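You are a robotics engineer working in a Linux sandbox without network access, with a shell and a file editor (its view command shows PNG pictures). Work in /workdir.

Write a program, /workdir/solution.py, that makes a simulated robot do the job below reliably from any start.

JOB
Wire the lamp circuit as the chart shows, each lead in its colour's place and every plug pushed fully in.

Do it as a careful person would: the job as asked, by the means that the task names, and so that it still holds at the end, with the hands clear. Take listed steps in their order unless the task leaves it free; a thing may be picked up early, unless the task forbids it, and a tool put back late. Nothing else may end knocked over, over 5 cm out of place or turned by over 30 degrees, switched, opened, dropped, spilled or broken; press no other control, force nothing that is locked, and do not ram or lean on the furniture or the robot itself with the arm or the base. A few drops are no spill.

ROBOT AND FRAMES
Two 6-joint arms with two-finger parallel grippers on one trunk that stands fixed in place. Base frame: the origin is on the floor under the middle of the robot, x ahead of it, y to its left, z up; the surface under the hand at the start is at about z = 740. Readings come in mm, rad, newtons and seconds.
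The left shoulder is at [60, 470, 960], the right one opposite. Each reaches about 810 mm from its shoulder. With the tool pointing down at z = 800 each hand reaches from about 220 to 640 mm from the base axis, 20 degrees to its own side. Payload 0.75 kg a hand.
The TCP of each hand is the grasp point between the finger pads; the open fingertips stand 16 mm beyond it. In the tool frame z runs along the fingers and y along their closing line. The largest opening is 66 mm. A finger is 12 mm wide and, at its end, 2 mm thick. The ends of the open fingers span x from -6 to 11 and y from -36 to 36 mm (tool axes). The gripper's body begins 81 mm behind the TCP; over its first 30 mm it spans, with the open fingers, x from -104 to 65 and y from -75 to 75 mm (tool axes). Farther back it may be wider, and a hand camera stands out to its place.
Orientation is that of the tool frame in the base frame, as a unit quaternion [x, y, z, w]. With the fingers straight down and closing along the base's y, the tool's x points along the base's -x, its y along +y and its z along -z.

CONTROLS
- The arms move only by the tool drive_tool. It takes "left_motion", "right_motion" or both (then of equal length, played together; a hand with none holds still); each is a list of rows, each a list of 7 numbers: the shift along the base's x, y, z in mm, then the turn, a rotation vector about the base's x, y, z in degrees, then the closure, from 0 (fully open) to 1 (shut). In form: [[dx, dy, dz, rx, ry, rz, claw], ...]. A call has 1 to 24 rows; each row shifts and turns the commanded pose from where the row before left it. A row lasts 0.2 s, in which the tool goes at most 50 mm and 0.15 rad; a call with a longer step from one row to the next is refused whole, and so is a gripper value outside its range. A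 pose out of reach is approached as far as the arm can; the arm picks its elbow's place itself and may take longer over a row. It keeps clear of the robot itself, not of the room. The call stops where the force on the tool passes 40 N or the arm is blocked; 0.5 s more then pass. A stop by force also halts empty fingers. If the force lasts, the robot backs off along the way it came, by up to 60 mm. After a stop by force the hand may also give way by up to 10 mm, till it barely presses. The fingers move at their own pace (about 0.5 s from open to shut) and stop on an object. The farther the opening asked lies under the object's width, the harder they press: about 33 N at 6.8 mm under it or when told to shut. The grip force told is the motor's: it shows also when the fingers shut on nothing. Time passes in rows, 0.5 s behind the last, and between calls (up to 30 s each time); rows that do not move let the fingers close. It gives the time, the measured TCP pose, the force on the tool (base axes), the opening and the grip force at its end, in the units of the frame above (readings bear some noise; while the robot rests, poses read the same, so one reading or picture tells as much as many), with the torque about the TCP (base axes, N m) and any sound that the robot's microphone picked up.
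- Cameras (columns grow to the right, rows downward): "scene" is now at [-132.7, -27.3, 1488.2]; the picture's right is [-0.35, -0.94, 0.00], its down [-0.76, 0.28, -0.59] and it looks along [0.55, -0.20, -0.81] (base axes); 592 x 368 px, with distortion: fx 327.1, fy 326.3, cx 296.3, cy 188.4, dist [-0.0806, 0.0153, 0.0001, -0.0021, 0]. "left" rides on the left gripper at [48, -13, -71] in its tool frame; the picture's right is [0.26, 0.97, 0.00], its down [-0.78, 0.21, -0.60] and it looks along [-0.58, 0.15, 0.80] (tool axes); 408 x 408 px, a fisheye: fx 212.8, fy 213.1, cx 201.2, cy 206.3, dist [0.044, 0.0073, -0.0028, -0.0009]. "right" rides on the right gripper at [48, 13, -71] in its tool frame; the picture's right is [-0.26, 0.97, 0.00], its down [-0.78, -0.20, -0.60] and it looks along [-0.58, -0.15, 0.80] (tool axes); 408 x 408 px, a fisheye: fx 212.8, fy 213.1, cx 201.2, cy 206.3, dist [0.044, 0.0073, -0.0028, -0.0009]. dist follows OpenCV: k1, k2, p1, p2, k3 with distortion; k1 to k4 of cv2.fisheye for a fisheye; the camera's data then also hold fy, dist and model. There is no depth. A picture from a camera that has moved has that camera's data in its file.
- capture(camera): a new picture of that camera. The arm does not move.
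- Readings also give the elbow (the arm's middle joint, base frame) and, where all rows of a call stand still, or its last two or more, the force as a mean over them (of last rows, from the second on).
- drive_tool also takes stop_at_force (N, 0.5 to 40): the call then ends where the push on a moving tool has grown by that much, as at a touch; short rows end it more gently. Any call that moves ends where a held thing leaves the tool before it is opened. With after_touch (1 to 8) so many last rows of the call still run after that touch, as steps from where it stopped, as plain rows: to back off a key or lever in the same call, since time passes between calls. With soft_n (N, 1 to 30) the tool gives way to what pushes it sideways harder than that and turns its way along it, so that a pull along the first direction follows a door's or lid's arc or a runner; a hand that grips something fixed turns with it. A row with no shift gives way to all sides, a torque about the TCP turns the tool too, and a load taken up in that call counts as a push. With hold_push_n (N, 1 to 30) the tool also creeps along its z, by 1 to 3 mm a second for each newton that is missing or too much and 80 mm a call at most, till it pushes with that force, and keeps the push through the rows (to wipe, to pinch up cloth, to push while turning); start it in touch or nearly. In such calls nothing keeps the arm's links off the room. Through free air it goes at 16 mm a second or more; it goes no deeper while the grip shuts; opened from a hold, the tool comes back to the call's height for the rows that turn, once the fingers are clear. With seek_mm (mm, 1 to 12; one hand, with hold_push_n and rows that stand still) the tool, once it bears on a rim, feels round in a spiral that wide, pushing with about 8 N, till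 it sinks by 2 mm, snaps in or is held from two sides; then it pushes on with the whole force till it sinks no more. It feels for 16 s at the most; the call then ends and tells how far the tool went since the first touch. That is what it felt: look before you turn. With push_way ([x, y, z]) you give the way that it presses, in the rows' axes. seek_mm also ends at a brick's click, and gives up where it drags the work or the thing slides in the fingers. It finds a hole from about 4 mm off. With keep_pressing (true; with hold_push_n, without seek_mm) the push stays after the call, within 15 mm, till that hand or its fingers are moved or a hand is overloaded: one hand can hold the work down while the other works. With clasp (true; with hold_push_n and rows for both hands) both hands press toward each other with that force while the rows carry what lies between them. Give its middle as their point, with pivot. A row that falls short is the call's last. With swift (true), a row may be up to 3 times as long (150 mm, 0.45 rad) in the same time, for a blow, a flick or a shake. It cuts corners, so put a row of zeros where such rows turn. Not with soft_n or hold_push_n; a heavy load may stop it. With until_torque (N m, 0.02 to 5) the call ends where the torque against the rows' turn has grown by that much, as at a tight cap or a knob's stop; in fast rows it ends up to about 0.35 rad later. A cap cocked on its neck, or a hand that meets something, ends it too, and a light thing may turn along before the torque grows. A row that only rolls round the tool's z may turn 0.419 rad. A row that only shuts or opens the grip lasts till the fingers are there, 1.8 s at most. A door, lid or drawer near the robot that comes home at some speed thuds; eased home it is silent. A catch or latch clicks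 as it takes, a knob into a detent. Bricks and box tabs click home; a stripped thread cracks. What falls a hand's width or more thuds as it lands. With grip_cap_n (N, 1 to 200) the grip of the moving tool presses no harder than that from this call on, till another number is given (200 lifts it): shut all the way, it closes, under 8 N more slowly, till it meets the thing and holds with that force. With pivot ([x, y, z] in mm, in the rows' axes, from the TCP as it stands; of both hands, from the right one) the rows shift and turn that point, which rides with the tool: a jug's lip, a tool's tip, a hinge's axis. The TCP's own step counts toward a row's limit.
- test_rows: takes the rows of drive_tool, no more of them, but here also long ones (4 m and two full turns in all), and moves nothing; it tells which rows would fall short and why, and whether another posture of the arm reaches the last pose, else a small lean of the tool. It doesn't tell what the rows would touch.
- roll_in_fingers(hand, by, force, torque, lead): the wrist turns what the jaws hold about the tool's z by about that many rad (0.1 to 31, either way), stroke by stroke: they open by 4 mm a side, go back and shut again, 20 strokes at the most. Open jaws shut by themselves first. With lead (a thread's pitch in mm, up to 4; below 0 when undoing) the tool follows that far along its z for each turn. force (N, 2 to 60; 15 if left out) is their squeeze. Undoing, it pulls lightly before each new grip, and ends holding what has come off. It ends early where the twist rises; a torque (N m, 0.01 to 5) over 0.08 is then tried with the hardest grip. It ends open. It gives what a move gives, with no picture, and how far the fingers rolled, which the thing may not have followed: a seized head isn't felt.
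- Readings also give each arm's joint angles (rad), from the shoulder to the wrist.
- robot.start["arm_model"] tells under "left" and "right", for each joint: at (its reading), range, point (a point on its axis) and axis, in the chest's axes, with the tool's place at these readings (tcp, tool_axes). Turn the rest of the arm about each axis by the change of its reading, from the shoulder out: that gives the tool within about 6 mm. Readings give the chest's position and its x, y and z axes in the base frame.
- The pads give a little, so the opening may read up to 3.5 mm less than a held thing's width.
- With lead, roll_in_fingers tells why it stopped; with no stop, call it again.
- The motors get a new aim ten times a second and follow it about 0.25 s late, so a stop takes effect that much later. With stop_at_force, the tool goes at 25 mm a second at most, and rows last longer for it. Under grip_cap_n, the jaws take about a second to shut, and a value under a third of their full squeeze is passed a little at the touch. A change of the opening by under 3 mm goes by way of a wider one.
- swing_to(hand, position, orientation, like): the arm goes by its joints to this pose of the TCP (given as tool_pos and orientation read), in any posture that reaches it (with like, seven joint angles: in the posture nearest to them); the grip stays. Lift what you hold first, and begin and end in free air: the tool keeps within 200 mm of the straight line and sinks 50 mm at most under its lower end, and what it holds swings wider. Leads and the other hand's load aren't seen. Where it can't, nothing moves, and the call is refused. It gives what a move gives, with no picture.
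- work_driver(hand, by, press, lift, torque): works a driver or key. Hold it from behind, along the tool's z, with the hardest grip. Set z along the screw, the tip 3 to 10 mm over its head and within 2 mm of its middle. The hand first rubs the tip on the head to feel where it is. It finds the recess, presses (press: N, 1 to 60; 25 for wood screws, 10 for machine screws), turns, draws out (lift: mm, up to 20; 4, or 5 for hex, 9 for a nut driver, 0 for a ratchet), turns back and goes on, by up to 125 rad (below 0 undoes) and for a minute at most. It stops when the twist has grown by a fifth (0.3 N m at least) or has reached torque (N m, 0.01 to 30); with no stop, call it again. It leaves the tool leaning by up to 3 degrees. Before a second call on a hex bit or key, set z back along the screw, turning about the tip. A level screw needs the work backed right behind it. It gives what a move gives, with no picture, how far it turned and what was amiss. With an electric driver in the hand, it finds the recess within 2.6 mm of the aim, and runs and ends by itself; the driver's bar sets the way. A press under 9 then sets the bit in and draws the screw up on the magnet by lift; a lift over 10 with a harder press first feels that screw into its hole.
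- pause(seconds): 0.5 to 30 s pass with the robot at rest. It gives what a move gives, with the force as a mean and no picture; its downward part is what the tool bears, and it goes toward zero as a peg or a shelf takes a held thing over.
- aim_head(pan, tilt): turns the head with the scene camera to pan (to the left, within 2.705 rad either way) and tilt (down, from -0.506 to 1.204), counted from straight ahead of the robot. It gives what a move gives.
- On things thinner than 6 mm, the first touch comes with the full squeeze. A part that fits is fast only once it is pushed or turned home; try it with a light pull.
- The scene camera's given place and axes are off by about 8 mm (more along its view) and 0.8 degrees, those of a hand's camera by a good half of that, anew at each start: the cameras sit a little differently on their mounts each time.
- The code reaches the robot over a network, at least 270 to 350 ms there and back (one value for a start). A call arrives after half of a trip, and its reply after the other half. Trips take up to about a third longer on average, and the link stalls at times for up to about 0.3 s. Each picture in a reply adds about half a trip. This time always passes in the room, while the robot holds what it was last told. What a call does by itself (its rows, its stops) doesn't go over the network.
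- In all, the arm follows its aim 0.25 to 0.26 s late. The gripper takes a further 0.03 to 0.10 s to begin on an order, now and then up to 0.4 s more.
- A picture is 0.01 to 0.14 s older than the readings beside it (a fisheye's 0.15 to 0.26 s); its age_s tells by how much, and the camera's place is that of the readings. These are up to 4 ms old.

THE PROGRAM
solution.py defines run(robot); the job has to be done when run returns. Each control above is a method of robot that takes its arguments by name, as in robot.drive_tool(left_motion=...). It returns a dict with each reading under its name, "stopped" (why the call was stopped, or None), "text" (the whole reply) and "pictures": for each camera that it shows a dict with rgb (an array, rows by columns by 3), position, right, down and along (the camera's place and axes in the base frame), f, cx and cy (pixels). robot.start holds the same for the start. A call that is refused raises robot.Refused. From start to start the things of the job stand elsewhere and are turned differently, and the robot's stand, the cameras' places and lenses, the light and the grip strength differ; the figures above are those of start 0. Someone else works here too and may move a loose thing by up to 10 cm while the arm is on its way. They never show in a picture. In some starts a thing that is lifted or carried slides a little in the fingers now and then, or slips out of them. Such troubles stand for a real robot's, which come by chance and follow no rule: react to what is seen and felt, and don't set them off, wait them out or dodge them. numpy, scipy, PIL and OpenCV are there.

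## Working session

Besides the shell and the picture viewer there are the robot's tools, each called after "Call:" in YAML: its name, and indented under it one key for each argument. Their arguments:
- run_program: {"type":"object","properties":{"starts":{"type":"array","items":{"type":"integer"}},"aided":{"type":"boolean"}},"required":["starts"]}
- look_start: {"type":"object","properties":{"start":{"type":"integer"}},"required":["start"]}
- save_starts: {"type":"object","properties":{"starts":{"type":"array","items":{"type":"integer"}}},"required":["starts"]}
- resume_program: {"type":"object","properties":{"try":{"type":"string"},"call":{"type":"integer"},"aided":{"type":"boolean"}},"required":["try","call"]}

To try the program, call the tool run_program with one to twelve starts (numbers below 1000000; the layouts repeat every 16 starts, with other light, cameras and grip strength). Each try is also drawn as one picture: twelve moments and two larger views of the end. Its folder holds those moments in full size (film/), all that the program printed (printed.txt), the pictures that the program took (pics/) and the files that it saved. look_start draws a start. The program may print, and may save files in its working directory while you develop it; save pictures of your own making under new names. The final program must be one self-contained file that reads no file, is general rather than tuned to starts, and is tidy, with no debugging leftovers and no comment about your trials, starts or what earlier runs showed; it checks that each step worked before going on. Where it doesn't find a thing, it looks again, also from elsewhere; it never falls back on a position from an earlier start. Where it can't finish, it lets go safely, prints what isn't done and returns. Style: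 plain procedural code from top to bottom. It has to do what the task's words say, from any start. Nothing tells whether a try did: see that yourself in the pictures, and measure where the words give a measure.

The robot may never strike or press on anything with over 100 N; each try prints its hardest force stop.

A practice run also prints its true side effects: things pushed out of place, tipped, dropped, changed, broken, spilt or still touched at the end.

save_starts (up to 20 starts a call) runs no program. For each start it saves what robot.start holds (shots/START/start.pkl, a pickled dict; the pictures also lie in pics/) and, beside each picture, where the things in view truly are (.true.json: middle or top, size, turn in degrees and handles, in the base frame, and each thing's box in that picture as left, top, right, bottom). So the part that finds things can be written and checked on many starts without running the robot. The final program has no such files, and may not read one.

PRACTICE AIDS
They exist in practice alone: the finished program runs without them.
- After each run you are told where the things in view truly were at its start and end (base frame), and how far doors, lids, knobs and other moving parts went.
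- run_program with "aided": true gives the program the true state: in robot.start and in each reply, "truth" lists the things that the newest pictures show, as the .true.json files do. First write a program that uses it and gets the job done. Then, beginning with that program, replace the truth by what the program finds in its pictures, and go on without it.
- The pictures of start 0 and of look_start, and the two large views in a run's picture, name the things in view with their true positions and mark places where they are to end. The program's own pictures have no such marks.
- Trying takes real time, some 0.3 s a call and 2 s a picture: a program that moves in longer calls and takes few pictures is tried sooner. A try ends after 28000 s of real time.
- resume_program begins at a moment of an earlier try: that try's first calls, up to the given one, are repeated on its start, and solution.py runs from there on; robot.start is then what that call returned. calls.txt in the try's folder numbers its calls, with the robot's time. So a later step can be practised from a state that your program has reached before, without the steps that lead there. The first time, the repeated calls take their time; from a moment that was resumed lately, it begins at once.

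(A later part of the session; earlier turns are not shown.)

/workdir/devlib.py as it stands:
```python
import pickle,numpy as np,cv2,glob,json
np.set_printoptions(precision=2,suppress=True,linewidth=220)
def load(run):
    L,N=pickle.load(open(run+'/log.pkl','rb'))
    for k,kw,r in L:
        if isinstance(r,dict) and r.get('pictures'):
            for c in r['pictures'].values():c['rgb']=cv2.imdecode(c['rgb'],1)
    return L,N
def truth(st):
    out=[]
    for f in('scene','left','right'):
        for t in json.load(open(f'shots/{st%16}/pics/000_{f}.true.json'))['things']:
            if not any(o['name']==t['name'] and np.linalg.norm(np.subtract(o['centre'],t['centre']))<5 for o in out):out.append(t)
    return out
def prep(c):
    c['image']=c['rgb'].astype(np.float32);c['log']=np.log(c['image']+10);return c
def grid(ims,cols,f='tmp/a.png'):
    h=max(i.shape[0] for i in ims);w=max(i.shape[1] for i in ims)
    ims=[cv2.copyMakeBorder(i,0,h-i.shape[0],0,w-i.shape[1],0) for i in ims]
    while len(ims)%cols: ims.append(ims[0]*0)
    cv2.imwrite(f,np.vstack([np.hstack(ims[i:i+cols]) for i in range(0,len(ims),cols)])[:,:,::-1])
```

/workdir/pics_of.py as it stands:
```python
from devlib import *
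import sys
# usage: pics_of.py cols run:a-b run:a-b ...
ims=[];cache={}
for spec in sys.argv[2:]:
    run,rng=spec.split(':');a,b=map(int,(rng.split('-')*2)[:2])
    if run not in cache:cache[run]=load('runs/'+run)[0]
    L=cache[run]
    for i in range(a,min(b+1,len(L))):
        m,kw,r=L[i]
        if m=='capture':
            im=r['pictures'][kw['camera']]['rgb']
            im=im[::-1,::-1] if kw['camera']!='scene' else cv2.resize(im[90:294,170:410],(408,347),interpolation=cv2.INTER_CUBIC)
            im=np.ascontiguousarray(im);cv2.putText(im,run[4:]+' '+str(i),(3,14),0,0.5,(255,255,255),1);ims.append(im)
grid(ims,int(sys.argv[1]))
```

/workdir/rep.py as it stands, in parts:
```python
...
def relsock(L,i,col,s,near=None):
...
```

View /workdir/tmp/a.png

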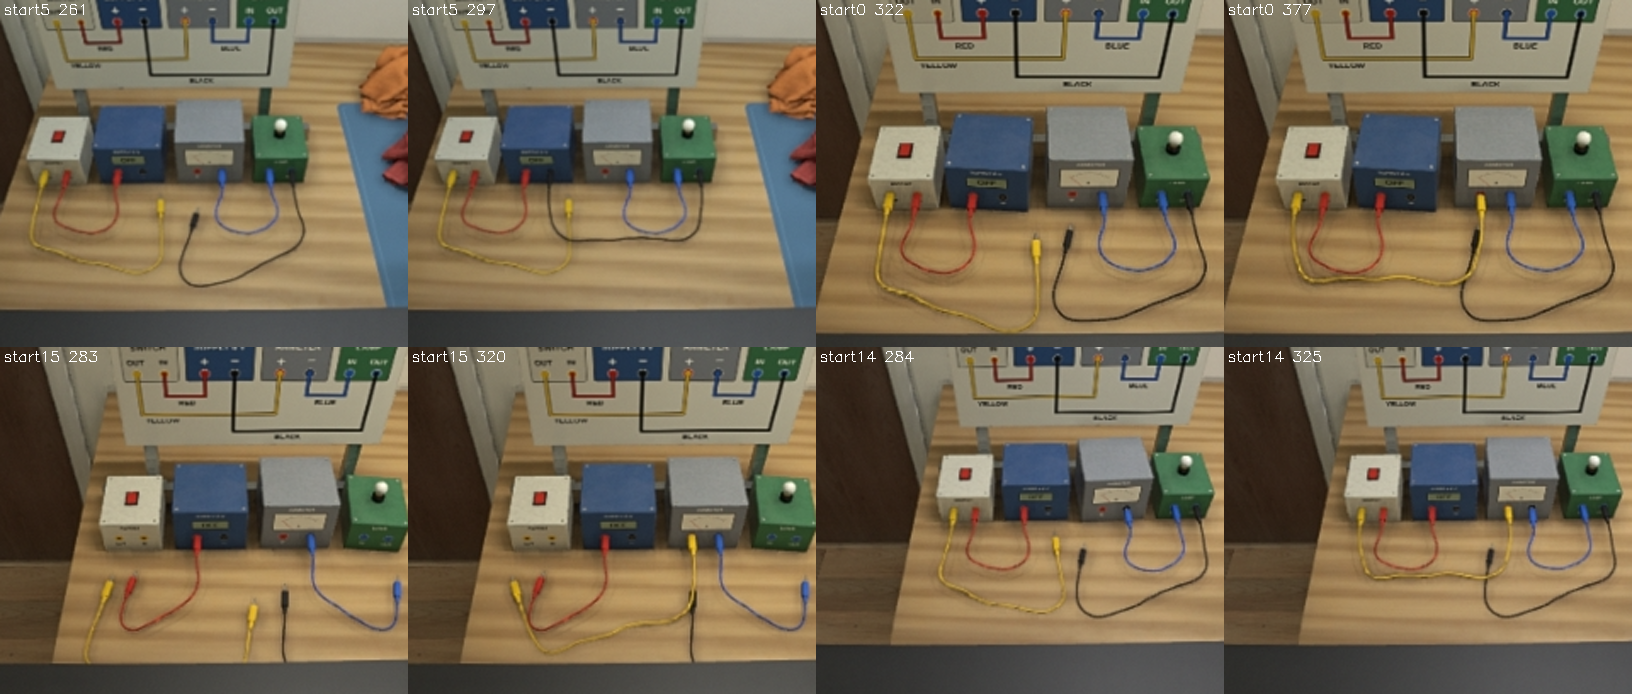

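```bash
cd /workdir; cat > fin.py <<'E'
from rep import *
for run in sys.argv[1:]:
    L,N=load('runs/'+run);n=-1;print(run)
    for i,t,k in N:
        if t=='plan':n+=1;col,s,arm=k['colour'],k['socket'],k['arm'];P=[]
        if t=='run':P=[];rot=k['rot']
        if t=='push':P.append('%.1f/%.0f%s'%(k['depth'],k['felt'],'!' if L[i][2]['stopped'] else ''));last=i
        if t=='result' and k['result']=='in':
            print(' ',n,col[:3],s,arm[0],' '.join(P),'|',relsock(L,last+1,col,s)[9:],'|',relsock(L,i,col,s)[9:])
E
python3 fin.py 014_start{5,0,15,1,6,14}
```

```text
014_start5
  0 red (0, 1) l 6.6/0 9.0/3 13.3/3 15.2/7 18.3/9 21.6/12 31.5/7 31.8/15 31.9/22 | [17.5  0.5  0. ] yaw 1 box [550.0, 301.0, 0.0] | [17.5  0.   0. ] yaw 0 box [550.0, 301.0, 0.0]
  1 red (1, 0) l 5.9/1 8.6/5 13.7/8 17.1/12 19.7/16 20.2/26 | [17.5  0.  -1. ] yaw 0 box [550.0, 155.0, 0.0] | [17.5  0.   0. ] yaw 0 box [550.0, 155.0, 0.0]
  2 blu (2, 1) r 4.9/3 10.9/4 15.0/8 20.1/11 20.6/18 20.9/24 | [17.5 -0.5  0. ] yaw 1 box [550.0, 0.0, 0.0] | [16.5  0.   0. ] yaw 0 box [551.0, 0.0, 0.0]
  3 blu (3, 0) r 6.1/0 8.9/3 14.0/5 16.1/10 20.9/9 23.6/12 33.7/10 34.0/18 34.2/22 | [16.5  0.   0. ] yaw 0 box [551.0, -139.0, 0.0] | [16.5  0.   0. ] yaw 0 box [551.0, -139.0, 0.0]
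  4 yel (0, 0) l 6.3/1 7.8/2 9.8/4 13.0/5 16.4/3 18.3/7 19.1/9 20.8/10 23.8/10 23.9/16 24.0/19 24.1/20 24.1/20 24.3/21 | [16.5  1.   0. ] yaw 0 box [551.0, 301.0, 0.0] | [16.5  0.   0. ] yaw 0 box [551.0, 301.0, 0.0]
  5 bla (3, 1) r 7.0/1 15.7/1 20.7/4 25.7/6 30.5/9 31.9/15 32.1/24 | [16.5  0.   0. ] yaw 0 box [551.0, -139.0, 0.0] | [16.5  0.   0. ] yaw 0 box [551.0, -139.0, 0.0]
  6 bla (1, 1) l 6.7/0 9.0/2 13.7/0 14.9/8 18.4/8 20.2/16 20.8/22 | [16.5  0.  -1. ] yaw 0 box [551.0, 155.0, 0.0] | [16.5  0.   0. ] yaw 0 box [551.0, 155.0, 0.0]
  7 yel (2, 0) l 6.3/0 9.4/1 13.6/3 16.8/6 18.0/8 22.3/9 22.5/17 22.9/23 | [16.5  0.   0. ] yaw 0 box [551.0, 0.0, 0.0] | [16.5  0.   0. ] yaw 0 box [551.0, 0.0, 0.0]
014_start0
  0 red (0, 1) l 5.7/1 8.1/2 13.4/4 16.5/8 20.9/11 22.0/18 22.2/26 | [17.5  0.   0. ] yaw 0 box [500.0, 197.0, 0.0] | [17.5  0.   0. ] yaw 0 box [500.0, 197.0, 0.0]
  1 red (1, 0) l 4.4/2 4.8/6 9.9/2 14.0/5 17.4/7 20.1/12 20.3/17 24.2/16 24.6/23 | [16.6  0.5  0. ] yaw 1 box [496.0, 56.0, -4.0] | [16.6  0.5  0. ] yaw 1 box [496.0, 56.0, -4.0]
  2 blu (2, 1) r 5.8/0 8.4/1 13.5/3 15.9/8 19.8/9 20.6/17 21.0/23 | [16.5  0.   0. ] yaw 0 box [501.0, -100.0, 0.0] | [16.5  0.   0. ] yaw 0 box [501.0, -100.0, 0.0]
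  3 blu (3, 0) r 3.7/4 9.3/2 12.3/6 14.6/12 19.3/15 19.7/21 | [17.5  0.   1. ] yaw 0 box [500.0, -242.0, 0.0] | [16.5  0.   0. ] yaw 0 box [501.0, -242.0, 0.0]
  4 yel (0, 0) l 5.3/2 7.8/3 12.7/4 15.9/8 17.5/13 21.4/12 22.6/20 22.8/25 | [16.5  0.   1. ] yaw 0 box [501.0, 197.0, 0.0] | [16.5  0.   0. ] yaw 0 box [501.0, 197.0, 0.0]
  5 bla (3, 1) r 5.5/2 8.6/2 12.8/6 16.9/8 18.8/15 19.2/22 | [16.5 -0.5  0. ] yaw -1 box [501.0, -242.0, 0.0] | [16.5  0.   0. ] yaw 0 box [501.0, -242.0, 0.0]
  6 yel (2, 0) r 5.9/1 7.9/1 10.8/5 13.7/8 16.4/13 16.9/20 17.4/19 17.6/23 | [11.5  0.5  3. ] yaw 1 box [501.0, -100.0, 0.0] | [10.5  0.  -1. ] yaw 0 box [501.0, -100.0, 0.0]
014_start15
  1 red (1, 0) r 6.4/0 8.5/1 13.6/0 14.1/5 16.1/10 20.3/13 20.4/18 20.6/0! | [17.5  0.5  0. ] yaw 1 box [500.0, 5.0, 0.0] | [17.5  1.   0. ] yaw 0 box [500.0, 5.0, 0.0]
  3 blu (2, 1) r 6.4/0 6.8/6 14.5/3 15.8/9 19.6/11 24.8/15 27.2/22 32.8/23 33.0/30 | [16.4 -1.1  0. ] yaw -4 box [501.0, -149.0, 0.0] | [16.5 -0.5  0. ] yaw -1 box [501.0, -149.0, 0.0]
  4 yel (2, 0) r 6.7/0 9.3/3 13.6/5 15.1/11 15.8/16 17.5/21 21.3/19 21.7/27 | [16.4 -1.1  0. ] yaw -4 box [501.0, -149.0, 0.0] | [16.5 -0.5  0. ] yaw -1 box [501.0, -149.0, 0.0]
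  6 red (0, 1) l 4.0/2 8.1/1 12.4/4 15.3/11 19.3/15 19.5/24 | [17.5  0.   0. ] yaw 0 box [500.0, 147.0, 0.0] | [17.5  0.   0. ] yaw 0 box [500.0, 147.0, 0.0]
  7 yel (0, 0) l 6.1/1 8.0/3 12.1/5 14.0/10 16.0/15 19.8/18 19.9/23 | [16.5  0.   1. ] yaw 0 box [501.0, 147.0, 0.0] | [16.5  0.   0. ] yaw 0 box [501.0, 147.0, 0.0]
  8 blu (3, 0) r 5.7/2 10.4/2 12.3/7 16.0/9 17.3/14 19.5/20 23.9/21 24.3/28 | [16.9  0.1  0. ] yaw 3 box [495.0, -298.0, -6.0] | [16.8  0.   0. ] yaw 1 box [495.0, -298.0, -6.0]
  10 bla (1, 1) r 3.3/1 5.3/1 7.6/2 12.6/4 13.5/11 15.1/15 16.0/21 17.2/20 17.6/25 | [14.5  0.5 -2. ] yaw -1 box [500.0, 5.0, 0.0] | [14.5  0.   0. ] yaw 0 box [500.0, 5.0, 0.0]
  11 bla (3, 1) r 2.5/5 7.1/6 11.2/9 11.7/17 21.3/12 25.4/15 25.7/21 25.8/22 | [16.5  1.   0. ] yaw 0 box [501.0, -303.0, 0.0] | [16.5  1.   0. ] yaw 0 box [501.0, -303.0, 0.0]
014_start1
  0 red (0, 1) l 6.3/1 9.0/3 13.9/4 16.0/9 20.1/10 22.8/14 23.1/21 23.2/25 | [17.8 -0.1  0. ] yaw -1 box [545.0, 303.0, 6.0] | [17.7 -0.6  0. ] yaw 0 box [545.0, 303.0, 6.0]
  2 blu (2, 1) r 7.1/1 11.3/0 14.8/5 16.9/7 21.9/9 26.1/14 26.6/20 27.4/23 | [16.5  0.   0. ] yaw 0 box [551.0, 3.0, 0.0] | [16.5  0.   0. ] yaw 0 box [551.0, 3.0, 0.0]
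  3 blu (3, 0) r 4.8/2 8.6/3 13.8/4 15.5/9 20.3/12 20.4/18 20.5/22 | [17.2  0.2  0. ] yaw 0 box [548.0, -141.0, -3.0] | [17.2  0.2  0. ] yaw 0 box [548.0, -141.0, -3.0]
  4 yel (0, 0) l 5.9/2 9.0/1 12.1/6 16.2/9 17.4/16 25.9/11 26.0/20 27.0/25 | [11.4  1.1  1. ] yaw 4 box [551.0, 307.0, 0.0] | [11.5  0.   0. ] yaw 0 box [551.0, 307.0, 0.0]
  5 bla (3, 1) r 5.9/1 7.5/3 11.5/3 13.3/8 16.5/10 19.5/12 21.6/15 23.6/18 23.8/25 | [16.5 -0.  -1. ] yaw -2 box [551.0, -142.0, 0.0] | [16.5 -0.5  0. ] yaw -1 box [551.0, -142.0, 0.0]
  6 red (1, 0) l 5.8/0 8.6/4 14.0/4 15.7/13 19.8/16 20.3/24 | [17.5  0.  -1. ] yaw 0 box [550.0, 155.0, 0.0] | [17.5  0.   0. ] yaw 0 box [550.0, 155.0, 0.0]
  7 bla (1, 1) l 5.0/2 9.3/4 15.0/9 20.2/15 20.9/26 | [16.5  0.   0. ] yaw 0 box [551.0, 155.0, 0.0] | [16.5  0.   0. ] yaw 0 box [551.0, 155.0, 0.0]
  9 yel (2, 0) l 6.6/1 7.9/5 16.5/0 18.0/7 21.7/8 23.3/14 23.5/21 | [16.5  0.   0. ] yaw 0 box [551.0, 3.0, 0.0] | [16.5  0.   0. ] yaw 0 box [551.0, 3.0, 0.0]
014_start6
  0 red (0, 1) l 6.2/1 9.2/4 14.8/7 20.2/12 22.1/18 22.2/26 | [16.4  0.2  0. ] yaw -1 box [595.0, 194.0, 7.0] | [16.4  0.2  0. ] yaw -1 box [595.0, 194.0, 7.0]
  2 blu (3, 0) r 5.5/2 9.8/3 11.7/10 16.1/8 17.0/18 17.2/24 | [17.1  0.8  0. ] yaw 2 box [599.0, -241.0, -1.0] | [17.1  0.3  0. ] yaw 1 box [599.0, -241.0, -1.0]
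  3 yel (0, 0) l 6.3/0 7.2/1 10.6/1 14.0/4 17.1/7 18.8/11 30.5/10 31.6/19 32.1/25 | [16.4  0.1  0. ] yaw 4 box [601.0, 200.0, 0.0] | [16.5 -0.5  0. ] yaw 1 box [601.0, 200.0, 0.0]
  4 blu (2, 1) r 4.8/2 10.2/3 14.3/7 18.5/7 20.1/15 27.2/18 28.4/25 | [17.1  0.3  0. ] yaw 0 box [599.0, -95.0, 1.0] | [16.1  0.3  0. ] yaw 0 box [600.0, -95.0, 1.0]
  5 bla (3, 1) r 4.0/2 8.5/4 10.9/6 13.7/9 16.5/14 17.2/22 | [16.5  0.5 -1. ] yaw -1 box [601.0, -242.0, 0.0] | [16.5  1.   0. ] yaw 0 box [601.0, -242.0, 0.0]
  6 red (1, 0) l 5.5/1 8.4/4 14.1/3 15.3/12 19.4/19 20.4/30 | [17.5  0.   1. ] yaw 0 box [600.0, 55.0, 0.0] | [17.5  0.   0. ] yaw 0 box [600.0, 55.0, 0.0]
  7 bla (1, 1) r 2.6/0 6.3/0 9.3/3 11.9/8 15.0/7 16.1/11 16.1/16 16.5/0! | [16.5  0.   0. ] yaw 0 box [601.0, 55.0, 0.0] | [16.5  0.   0. ] yaw 0 box [601.0, 55.0, 0.0]
  9 yel (2, 0) r 3.6/1 4.2/7 11.1/0 13.3/6 15.7/9 17.8/10 20.7/13 21.0/20 20.9/0! | [16.5  0.   0. ] yaw 0 box [601.0, -95.0, 0.0] | [16.5  0.5  0. ] yaw 1 box [601.0, -95.0, 0.0]
014_start14
  0 red (0, 1) l 4.7/1 8.0/3 13.6/4 15.4/11 20.1/11 20.5/17 20.7/21 | [16.5 -0.5  0. ] yaw -1 box [551.0, 147.0, 0.0] | [16.5 -0.5  0. ] yaw -1 box [551.0, 147.0, 0.0]
  1 red (1, 0) l 5.9/2 11.2/2 12.7/5 14.2/10 18.5/10 18.7/15 19.3/24 | [17.5  0.5  1. ] yaw 1 box [550.0, 5.0, 0.0] | [17.5  0.   0. ] yaw 0 box [550.0, 5.0, 0.0]
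  2 blu (2, 1) r 3.2/2 6.3/0 7.0/7 7.7/10 10.5/11 12.0/16 13.9/21 14.3/24 | [11.1  0.1 -5. ] yaw 0 box [547.0, -147.0, 3.0] | [10.1 -0.4 -1. ] yaw -1 box [547.0, -147.0, 3.0]
  3 blu (3, 0) r 5.8/1 9.0/0 12.4/4 14.0/11 19.8/9 20.2/17 20.4/21 | [17.5  0.5  0. ] yaw -1 box [550.0, -292.0, 0.0] | [17.5  1.   0. ] yaw 0 box [550.0, -292.0, 0.0]
  4 yel (0, 0) l 5.5/0 9.2/3 15.6/2 17.3/10 21.9/14 22.4/23 | [16.5  0.   0. ] yaw 0 box [551.0, 147.0, 0.0] | [16.5  0.   0. ] yaw 0 box [551.0, 147.0, 0.0]
  5 bla (3, 1) r 3.9/7 11.9/4 14.7/12 19.4/16 19.9/26 | [16.5 -0.5 -1. ] yaw -1 box [551.0, -292.0, 0.0] | [16.5  0.   0. ] yaw 0 box [551.0, -292.0, 0.0]
  6 yel (2, 0) r 5.4/1 7.5/1 11.8/2 14.6/6 15.9/7 17.3/12 20.2/11 22.6/13 22.9/17 23.6/20 26.1/18 26.4/23 | [16.5  0.5  1. ] yaw 3 box [551.0, -145.0, 0.0] | [16.5  0.   0. ] yaw 0 box [551.0, -145.0, 0.0]
  7 bla (1, 1) r 5.0/0 6.7/2 9.9/2 13.9/5 16.0/11 20.1/16 20.3/25 | [17.5  0.   0. ] yaw 0 box [550.0, 5.0, 0.0] | [17.5  0.   0. ] yaw 0 box [550.0, 5.0, 0.0]
```

```bash
cd /workdir; python3 rep.py 014_start14 2 | tail -24; python3 rep.py 014_start0 6 | tail -20;  python3 rep.py 014_start1 4 | tail -19; python3 pics_of.py 4 014_start14:158-176 014_start0:362-374 014_start1:180-193
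```

```text
 held 0.74 [-0.8, -1.3, 3.8] [-0.3, -5.6, -1.4]
 run 50 [-5.3, -3.3, -4.5] [-4.0, -3.5, 0.3] 
 run 34 [-1.3, 0.7, -1.4] [-4.7, -3.6, 0.7] 
 run 22 [1.3, -0.3, -0.6] [-5.7, -3.5, 1.3] 
  look 156 [(2, 1)] [478.3, -173.3, 782.0] true tip [-22.4   1.4   3. ] yaw 1 box [546.0, -147.0, 2.0]
 run 13 [-0.3, 0.9, 0.1] [-4.3, -4.0, 1.3] 
  look 158 [(2, 1)] [478.6, -173.1, 782.0] true tip [-14.3   2.1   3. ] yaw 1 box [546.0, -147.0, 2.0]
 run 7 [0.0, 0.3, 1.3] [-4.8, -3.2, 1.5] 
  look 160 [(2, 1)] [478.6, -173.1, 782.0] true tip [-8.4  1.9  2. ] yaw 1 box [546.0, -147.0, 2.0]
 run 3 [-0.2, 0.6, -0.4] [-6.1, -4.7, 2.1] 
 run -2 [-0.9, -0.9, -0.5] [-5.1, -3.7, 1.5] [0.1, -4.6, -0.9]
  look 163 [(2, 1)] [478.5, -173.2, 782.0] true tip [-0.4 -0.4 -3. ] yaw 1 box [546.0, -147.0, 2.0]
 push d3.2 f2.3 [2.0, 1.2, -0.6] [-2.3, -0.2, 0.5] 
 push d6.3 f0.1 [5.2, -0.0, -2.7] [-0.2, 2.0, -2.0] 
 push d7.0 f7.1 [5.8, 0.2, -2.8] [-6.9, -3.5, 4.3] 
 push d7.7 f10.4 [6.6, -0.0, -2.7] [-10.3, -2.6, 2.8] 
 push d10.5 f10.5 [9.4, -1.0, -2.2] [-10.6, 1.3, -0.3] 
 push d12.0 f16.0 [10.9, -1.1, -2.3] [-15.9, -2.1, -0.2] 
 push d13.9 f20.6 [12.8, -1.0, -1.9] [-20.5, -2.3, 0.4] 
 push d14.3 f24.1 [13.2, -1.0, -1.9] [-24.0, -3.5, 1.1] 
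  look 172 [] [478.5, -173.2, 782.0] true tip [11.1  0.1 -5. ] yaw 0 box [547.0, -147.0, 3.0]
  poke 173 {'at': [-0.88, -1.12], 'went_in': np.True_}
  look 176 [(3, 0)] [479.1, -172.9, 782.0] true tip [10.1 -0.4 -1. ] yaw -1 box [547.0, -147.0, 3.0]
  result 176 {'result': 'in'}
  look 354 [(2, 0)] [436.5, -77.3, 782.0] true tip [-27.5   3.   12. ] yaw 0 box [501.0, -100.0, 0.0]
 run 13 [0.2, -1.1, -1.4] [-4.8, -6.6, 0.6] 
  look 356 [(2, 0)] [436.5, -77.3, 782.0] true tip [-18.5   1.    9. ] yaw 0 box [501.0, -100.0, 0.0]
 run 7 [-0.2, 0.3, -1.0] [-4.9, -6.4, 0.8] 
  look 358 [(2, 0)] [436.5, -77.3, 782.0] true tip [-13.5   2.    9. ] yaw 0 box [501.0, -100.0, 0.0]
 run 3 [-0.3, 1.0, -0.8] [-5.6, -6.4, 1.6] 
 run -2 [-0.3, -0.7, -0.0] [-5.1, -5.7, 1.7] [0.3, 0.9, 0.3]
  look 361 [(2, 0)] [436.5, -77.3, 782.0] true tip [-4.5  0.   5. ] yaw 0 box [501.0, -100.0, 0.0]
 push d5.9 f1.4 [4.3, 0.5, -0.1] [-1.4, 0.3, 0.4] 
 push d7.9 f1.3 [6.3, 0.2, -1.9] [-1.3, -1.2, -1.0] 
 push d10.8 f5.4 [9.3, 0.3, -2.5] [-5.4, -1.3, -0.7] 
 push d13.7 f7.6 [12.2, 0.1, -3.0] [-7.6, 0.5, -2.1] 
 push d16.4 f13.1 [14.7, -0.1, -3.2] [-13.1, -1.3, -0.7] 
 push d16.9 f19.8 [15.2, -0.4, -3.3] [-19.8, -2.5, 1.0] 
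 push d17.4 f19.0 [15.8, -0.6, -3.1] [-19.0, 2.8, -0.1] 
 push d17.6 f22.9 [16.0, -0.7, -3.2] [-22.9, -0.6, -1.0] 
  look 370 [] [436.5, -77.3, 782.0] true tip [11.5  0.5  3. ] yaw 1 box [501.0, -100.0, 0.0]
  poke 371 {'at': [-0.77, -0.33], 'went_in': np.True_}
  look 374 [] [436.5, -77.3, 782.0] true tip [10.5  0.  -1. ] yaw 0 box [501.0, -100.0, 0.0]
  result 374 {'result': 'in'}
 run 13 [0.3, -0.2, -0.1] [-6.2, 2.1, 0.9] 
  look 175 [(0, 0)] [481.0, 322.4, 782.0] true tip [-17.9  -1.2  11. ] yaw -1 box [545.0, 303.0, 6.0]
 run 7 [0.3, -0.7, 0.3] [-5.8, 2.7, 0.8] 
  look 177 [(0, 0)] [481.2, 322.4, 782.0] true tip [-12.9  -1.7  10. ] yaw -1 box [545.0, 303.0, 6.0]
 run 3 [-0.3, -0.3, -0.5] [-6.8, 2.6, 1.1] 
 run -2 [-0.7, -0.0, 0.1] [-5.7, 2.4, 1.7] [0.3, 0.9, -0.8]
  look 180 [(0, 0)] [481.4, 322.3, 782.0] true tip [-3.7 -0.7  5. ] yaw -1 box [545.0, 303.0, 6.0]
 push d5.9 f1.9 [4.8, -0.5, -0.5] [-1.9, -0.4, -1.3] 
 push d9.0 f1.3 [7.9, 0.5, -2.7] [-1.4, 0.7, -1.9] 
 push d12.1 f6.2 [11.1, 0.8, -3.0] [-6.4, 1.2, 0.6] 
 push d16.2 f8.6 [15.1, 1.6, -3.3] [-8.5, -1.3, 0.4] 
 push d17.4 f15.9 [16.3, 2.0, -3.4] [-15.9, -0.7, 3.1] 
 push d25.9 f10.8 [23.8, 11.7, -3.5] [-10.8, -0.9, -3.5] 
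 push d26.0 f20.2 [23.9, 12.4, -4.2] [-20.4, 0.5, 2.8] 
 push d27.0 f25.5 [25.0, 12.6, -4.5] [-25.6, 0.0, 0.9] 
  look 189 [] [481.4, 322.3, 782.0] true tip [11.4  1.1  1. ] yaw 4 box [551.0, 307.0, 0.0]
  poke 190 {'at': [0.09, -0.56], 'went_in': np.True_}
  look 193 [] [481.4, 322.3, 782.0] true tip [11.5  0.   0. ] yaw 0 box [551.0, 307.0, 0.0]
  result 193 {'result': 'in'}
```

View /workdir/tmp/a.png

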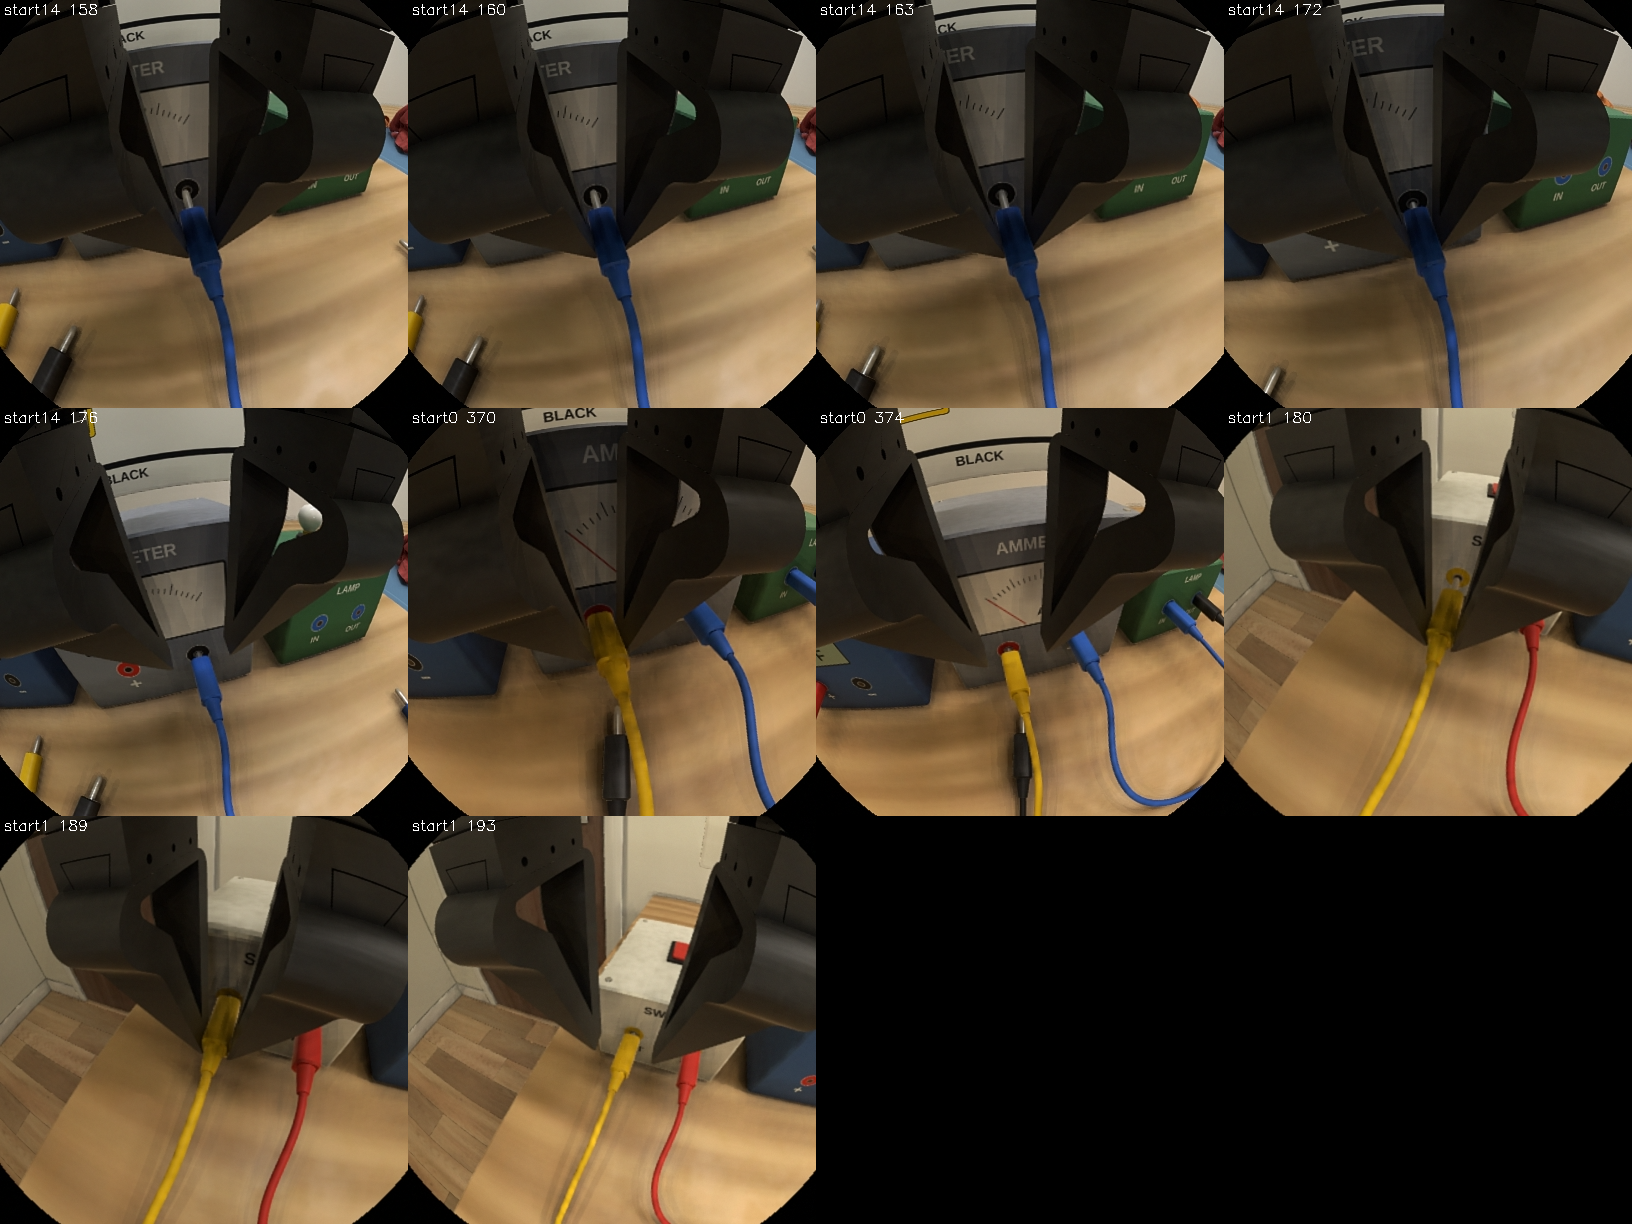

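```bash
cd /workdir; python3 - <<'E'
from devlib import *
for run in ('014_start5','014_start15'):
    L,N=load('runs/'+run)
    print(set(k for m,kw,r in L if isinstance(r,dict) for k in r)) if run[-1]=='5' and len(run)==10 else 0
    print([(i,l) for i,(m,kw,r) in enumerate(L) if isinstance(r,dict) for l in r.get('text','').split('\n') if 'sound' in l or 'click' in l or 'thud' in l][:5])
E
python3 rep.py 014_start15 0 | grep -v "run [1-9]" | cut -c1-120 | head -60;  python3 rep.py 014_start15 9 | grep -v "run [1-9]" | cut -c1-120 | head -50
```

```text
{'arm_model', 'right_tool_pos', 'right_mean force', 'text', 'left_joint angles', 'chest position', 'right_joint angles', 'heard', 'left_elbow', 'time_s', 'taken', 'pictures', 'left_finger_force', 'left_gripper_width', 'left_mean force', 'right_wrist_force', 'head pan, tilt', 'left_orientation', 'chest axes', 'left_tool_pos', 'right_gripper_width', 'right_orientation', 'left_moment', 'left_wrist_force', "right joints allow a turn about the tool's z of", 'right_elbow', 'truth', 'right_moment', "left joints allow a turn about the tool's z of", 'stopped', 'right_finger_force'}
[]
[]
== 0 38 red (0, 1) left tilt 20 36.0 cost 3.6 [365.5, 125.1, 746.0]
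  look 40 [] [447.5, 122.6, 782.0] 
 hover [360.9, 129.6, 743.4]
 down [-1.0, -5.5, 2.7] [-0.7, 0.3, -0.9] [0.3, -0.6, 2.9]
 down [-4.0, 2.0, -1.2] [-0.3, 0.6, -0.8] [-1.3, 2.3, 2.6]
  look 43 [] [447.5, 122.6, 782.0] 
 fit 1.00 [361.4, 128.9, 743.4]
 down [-4.0, 2.6, -0.6] [0.0, 0.8, -0.4] [-10.5, 8.9, 12.6]
  look 45 [] [447.5, 122.6, 782.0] 
 fit 0.84 [360.7, 129.0, 743.6]
 shut 11.2 [-32.9, 0.0, 25.3]
  look 48 [] [447.5, 122.6, 782.0] true tip [-73.5 -20.   21. ] yaw 0 box [500.0, 147.0, 0.0]
 held 0.91 [-1.3, 0.3, 0.8] [0.2, -0.7, -0.2]
  look 52 [] [447.5, 122.6, 782.0] true tip [-21.5  -7.    8. ] yaw 0 box [500.0, 147.0, 0.0]
  look 54 [] [447.5, 122.6, 782.0] true tip [-12.5  -4.    5. ] yaw 0 box [500.0, 147.0, 0.0]
  look 56 [] [447.5, 122.6, 782.0] true tip [-6.5 -4.   5. ] yaw 0 box [500.0, 147.0, 0.0]
 run -2 [-2.5, -1.3, -0.0] [-5.7, 5.5, 2.0] [0.6, -1.1, -1.0]
  look 59 [] [447.5, 122.6, 782.0] true tip [ 0.5 -3.   0. ] yaw 0 box [500.0, 147.0, 0.0]
 push d-0.1 f4.5 [0.5, -1.1, -1.7] [-4.5, 0.8, 0.7] 
 push d-0.1 f8.6 [0.5, -1.8, -2.2] [-8.6, 1.4, -0.4] 
  poke 62 {'at': [-0.81, -1.7], 'went_in': np.False_}
  look 65 [] [447.5, 122.6, 782.0] true tip [-76.5 -20.5  21. ] yaw -1 box [500.0, 147.0, 0.0]
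 held 0.92 [-0.1, 0.2, -1.0] [-0.1, 1.2, 0.2]
  look 69 [] [447.5, 122.6, 782.0] true tip [-21.5  -6.5   8. ] yaw -1 box [500.0, 147.0, 0.0]
  look 71 [] [447.5, 122.6, 782.0] true tip [-12.5  -5.5   7. ] yaw -1 box [500.0, 147.0, 0.0]
  look 73 [] [447.5, 122.6, 782.0] true tip [-6.5 -5.5  6. ] yaw -1 box [500.0, 147.0, 0.0]
 run -2 [-2.0, -0.9, -0.3] [-5.5, 5.0, 1.9] [-0.4, 0.9, -1.2]
  look 76 [] [447.5, 122.6, 782.0] true tip [ 0.5 -3.5  1. ] yaw -1 box [500.0, 147.0, 0.0]
 push d-0.2 f4.1 [-0.0, -1.0, -2.0] [-4.1, 0.8, 1.1] 
 push d0.0 f9.7 [0.2, -1.5, -2.4] [-9.7, 2.2, 1.1] 
  poke 79 {'at': [-0.51, -1.58], 'went_in': np.False_}
  look 82 [] [447.5, 122.6, 782.0] true tip [-68.5 -18.   17. ] yaw 0 box [500.0, 147.0, 0.0]
 held 0.90 [-0.1, -0.2, 0.4] [0.0, -0.1, -0.1]
  look 86 [] [447.5, 122.6, 782.0] true tip [-21.5  -7.    8. ] yaw 0 box [500.0, 147.0, 0.0]
  look 88 [] [447.5, 122.6, 782.0] true tip [-13.5  -7.    6. ] yaw 0 box [500.0, 147.0, 0.0]
  look 90 [] [447.5, 122.6, 782.0] true tip [-6.5 -3.   5. ] yaw 0 box [500.0, 147.0, 0.0]
 run -2 [-2.3, -0.4, 0.4] [-5.8, 5.0, 1.9] [-0.5, -0.5, -0.1]
  look 93 [] [447.5, 122.6, 782.0] true tip [ 0.5 -3.   1. ] yaw 0 box [500.0, 147.0, 0.0]
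 push d-0.1 f3.8 [0.3, -1.5, -1.5] [-3.8, 2.5, 0.9] 
 push d0.1 f8.5 [0.5, -1.8, -1.7] [-8.5, 2.7, 2.2] 
  poke 96 {'at': [0.03, -0.97], 'went_in': np.False_}
  look 99 [] [447.5, 122.6, 782.0] true tip [-69.5 -16.5  22. ] yaw 1 box [500.0, 147.0, 0.0]
 held 0.96 [-0.1, 0.1, -0.3] [0.0, 0.4, 0.1]
  look 103 [] [447.5, 122.6, 782.0] true tip [-21.5  -6.5   8. ] yaw 1 box [500.0, 147.0, 0.0]
  look 105 [] [447.5, 122.6, 782.0] true tip [-12.5  -5.5   7. ] yaw 1 box [500.0, 147.0, 0.0]
  look 107 [] [447.5, 122.6, 782.0] true tip [-6.5 -5.   6. ] yaw 0 box [500.0, 147.0, 0.0]
 run -2 [-2.5, -1.8, -0.4] [-6.9, 6.9, 1.5] [-0.5, -0.0, -0.0]
  look 110 [] [447.5, 122.6, 782.0] true tip [ 0.5 -5.   1. ] yaw 0 box [500.0, 147.0, 0.0]
 push d-0.3 f3.2 [0.2, -1.5, -1.8] [-3.2, -0.3, 2.3] 
 push d-0.1 f5.8 [0.5, -1.7, -1.9] [-5.8, -1.4, 2.4] 
 push d0.1 f8.7 [0.7, -1.9, -2.0] [-8.7, -0.8, 3.2] 
  poke 114 {'at': [-1.31, -1.58], 'went_in': np.False_}
  look 117 [] [447.5, 122.6, 782.0] true tip [-70.5 -16.   20. ] yaw 0 box [500.0, 147.0, 0.0]
 held 0.92 [-0.0, -0.0, -0.1] [-0.0, 0.1, 0.0]
  look 121 [] [447.5, 122.6, 782.0] true tip [-19.5  -7.    9. ] yaw 0 box [500.0, 147.0, 0.0]
  look 123 [] [447.5, 122.6, 782.0] true tip [-12.5  -5.    7. ] yaw 0 box [500.0, 147.0, 0.0]
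  look 125 [] [447.5, 122.6, 782.0] true tip [-5.5 -4.   6. ] yaw 0 box [500.0, 147.0, 0.0]
 run -2 [-2.5, -1.1, -0.7] [-5.0, 4.7, 2.5] [-0.5, -0.4, -0.4]
  look 128 [] [447.5, 122.6, 782.0] true tip [ 0.5 -4.   1. ] yaw 0 box [500.0, 147.0, 0.0]
 push d-0.5 f5.8 [0.1, -1.1, -1.6] [-5.8, 2.1, 0.8] 
== 9 430 black (3, 1) right tilt 30 35.0 cost 2.6 [316.0, -372.7, 746.0]
  look 432 [] [441.0, -315.7, 782.0] true tip [-89.5 -73.2 -36. ] yaw 0 box [495.0, -298.0, -6.0]
 hover [314.8, -374.5, 743.8]
 down [-2.8, -0.2, 0.1] [-0.5, 0.0, -3.8] [1.6, 0.7, 2.8]
 down [-4.2, -5.7, -1.4] [-0.9, 0.9, -3.8] [-2.9, -2.1, 2.3]
  look 435 [] [441.0, -315.7, 782.0] 
 fit 0.95 [314.4, -374.6, 745.0]
 down [-2.5, -0.9, 0.4] [-0.9, 0.8, -4.0] [-15.4, -4.7, 27.0]
  look 437 [] [441.0, -315.7, 782.0] 
 fit 0.87 [315.5, -375.0, 744.4]
 shut 11.0 [-27.1, 0.0, 30.3]
  look 440 [] [441.0, -315.7, 782.0] true tip [-74.3  -6.2  17. ] yaw 6 box [495.0, -298.0, -6.0]
 held 0.72 [-1.4, 0.2, 4.0] [-0.2, -4.0, 0.5]
  look 444 [] [441.0, -315.7, 782.0] true tip [-22.4  -2.3   4. ] yaw 5 box [495.0, -298.0, -6.0]
  look 446 [] [441.0, -315.7, 782.0] true tip [-12.3  -3.2   3. ] yaw 5 box [495.0, -298.0, -6.0]
  look 448 [] [441.0, -315.7, 782.0] true tip [-6.3 -2.6  3. ] yaw 5 box [495.0, -298.0, -6.0]
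 run -2 [-1.4, 0.7, -1.0] [-5.8, -1.7, 2.7] [-0.2, -3.3, 0.3]
  look 451 [] [441.0, -315.7, 782.0] true tip [ 0.8 -2.8 -3. ] yaw 5 box [495.0, -298.0, -6.0]
 push d1.1 f4.9 [0.6, 0.8, -1.1] [-4.9, -1.8, 0.6] 
 push d1.4 f13.2 [1.0, 1.0, -2.1] [-13.2, -1.8, 3.5] 
  poke 454 {'at': [0.55, -1.8], 'went_in': np.False_}
  look 457 [] [441.0, -315.7, 782.0] true tip [-67.6  -3.5  21. ] yaw 4 box [495.0, -298.0, -6.0]
 held 0.77 [-0.2, -0.2, 0.8] [0.2, -1.3, -0.3]
  look 461 [] [441.0, -315.7, 782.0] true tip [-21.4  -2.2   7. ] yaw 5 box [495.0, -298.0, -6.0]
  look 463 [] [441.0, -315.7, 782.0] true tip [-12.3  -3.2   4. ] yaw 5 box [495.0, -298.0, -6.0]
  look 465 [] [441.0, -315.7, 782.0] true tip [-5.2 -3.5  3. ] yaw 5 box [495.0, -298.0, -6.0]
 run -2 [-1.5, -0.1, -0.2] [-6.6, -2.5, 2.8] [0.2, -1.5, -0.5]
  look 468 [] [441.0, -315.7, 782.0] true tip [ 0.8 -2.8 -1. ] yaw 5 box [495.0, -298.0, -6.0]
 push d1.0 f6.1 [0.6, 1.0, -2.5] [-6.1, -0.4, 1.5] 
 push d1.6 f11.3 [1.2, 1.5, -4.5] [-11.3, 0.2, 4.4] 
  poke 471 {'at': [-0.2, -1.0], 'went_in': np.False_}
  look 474 [] [441.0, -315.7, 782.0] true tip [-70.5  -4.3  18. ] yaw 5 box [495.0, -298.0, -6.0]
 held 0.77 [-0.8, -0.1, 3.3] [0.2, -5.0, -0.2]
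  look 478 [] [441.0, -315.7, 782.0] true tip [-22.4  -2.3   4. ] yaw 5 box [495.0, -298.0, -6.0]
  look 480 [] [441.0, -315.7, 782.0] true tip [-11.4  -2.1   2. ] yaw 5 box [495.0, -298.0, -6.0]
  look 482 [] [441.0, -315.7, 782.0] true tip [-6.2 -3.6  2. ] yaw 5 box [495.0, -298.0, -6.0]
 run -2 [-1.7, 0.3, -1.0] [-6.0, -1.9, 1.1] [0.0, -4.9, 0.3]
  look 485 [] [441.0, -315.7, 782.0] true tip [ 0.7 -2.3 -4. ] yaw 6 box [495.0, -298.0, -6.0]
 push d0.6 f6.0 [0.3, 0.8, -1.6] [-6.0, -1.6, 2.7] 
 push d0.9 f13.3 [0.7, 1.0, -2.1] [-13.3, -1.3, 5.7] 
  poke 488 {'at': [0.27, -1.84], 'went_in': np.False_}
  look 491 [] [441.0, -315.7, 782.0] true tip [-70.8  -0.8  18. ] yaw 6 box [495.0, -298.0, -6.0]
 held 0.84 [-0.7, -0.1, 1.6] [0.1, -0.7, -0.3]
  look 495 [] [441.0, -315.7, 782.0] true tip [-20.4  -2.5   4. ] yaw 6 box [495.0, -298.0, -6.0]
  look 497 [] [441.0, -315.7, 782.0] true tip [-11.4  -1.6   3. ] yaw 6 box [495.0, -298.0, -6.0]
  look 499 [] [441.0, -315.7, 782.0] true tip [-5.4 -2.   2. ] yaw 6 box [495.0, -298.0, -6.0]
 run -2 [-2.6, -0.3, -1.8] [-5.3, -0.9, 2.5] [-0.1, -0.9, 0.2]
  look 502 [] [441.0, -315.7, 782.0] true tip [ 0.8 -3.3 -4. ] yaw 6 box [495.0, -298.0, -6.0]
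 push d0.1 f6.2 [0.7, 0.1, -0.8] [-6.2, -2.1, 3.1] 
 push d0.3 f13.1 [1.0, 0.7, -1.7] [-13.1, -1.3, 5.3] 
```

```bash
cd /workdir; python3 pics_of.py 4 014_start15:46-62 014_start15:438-455
```

```text
(no output)
```

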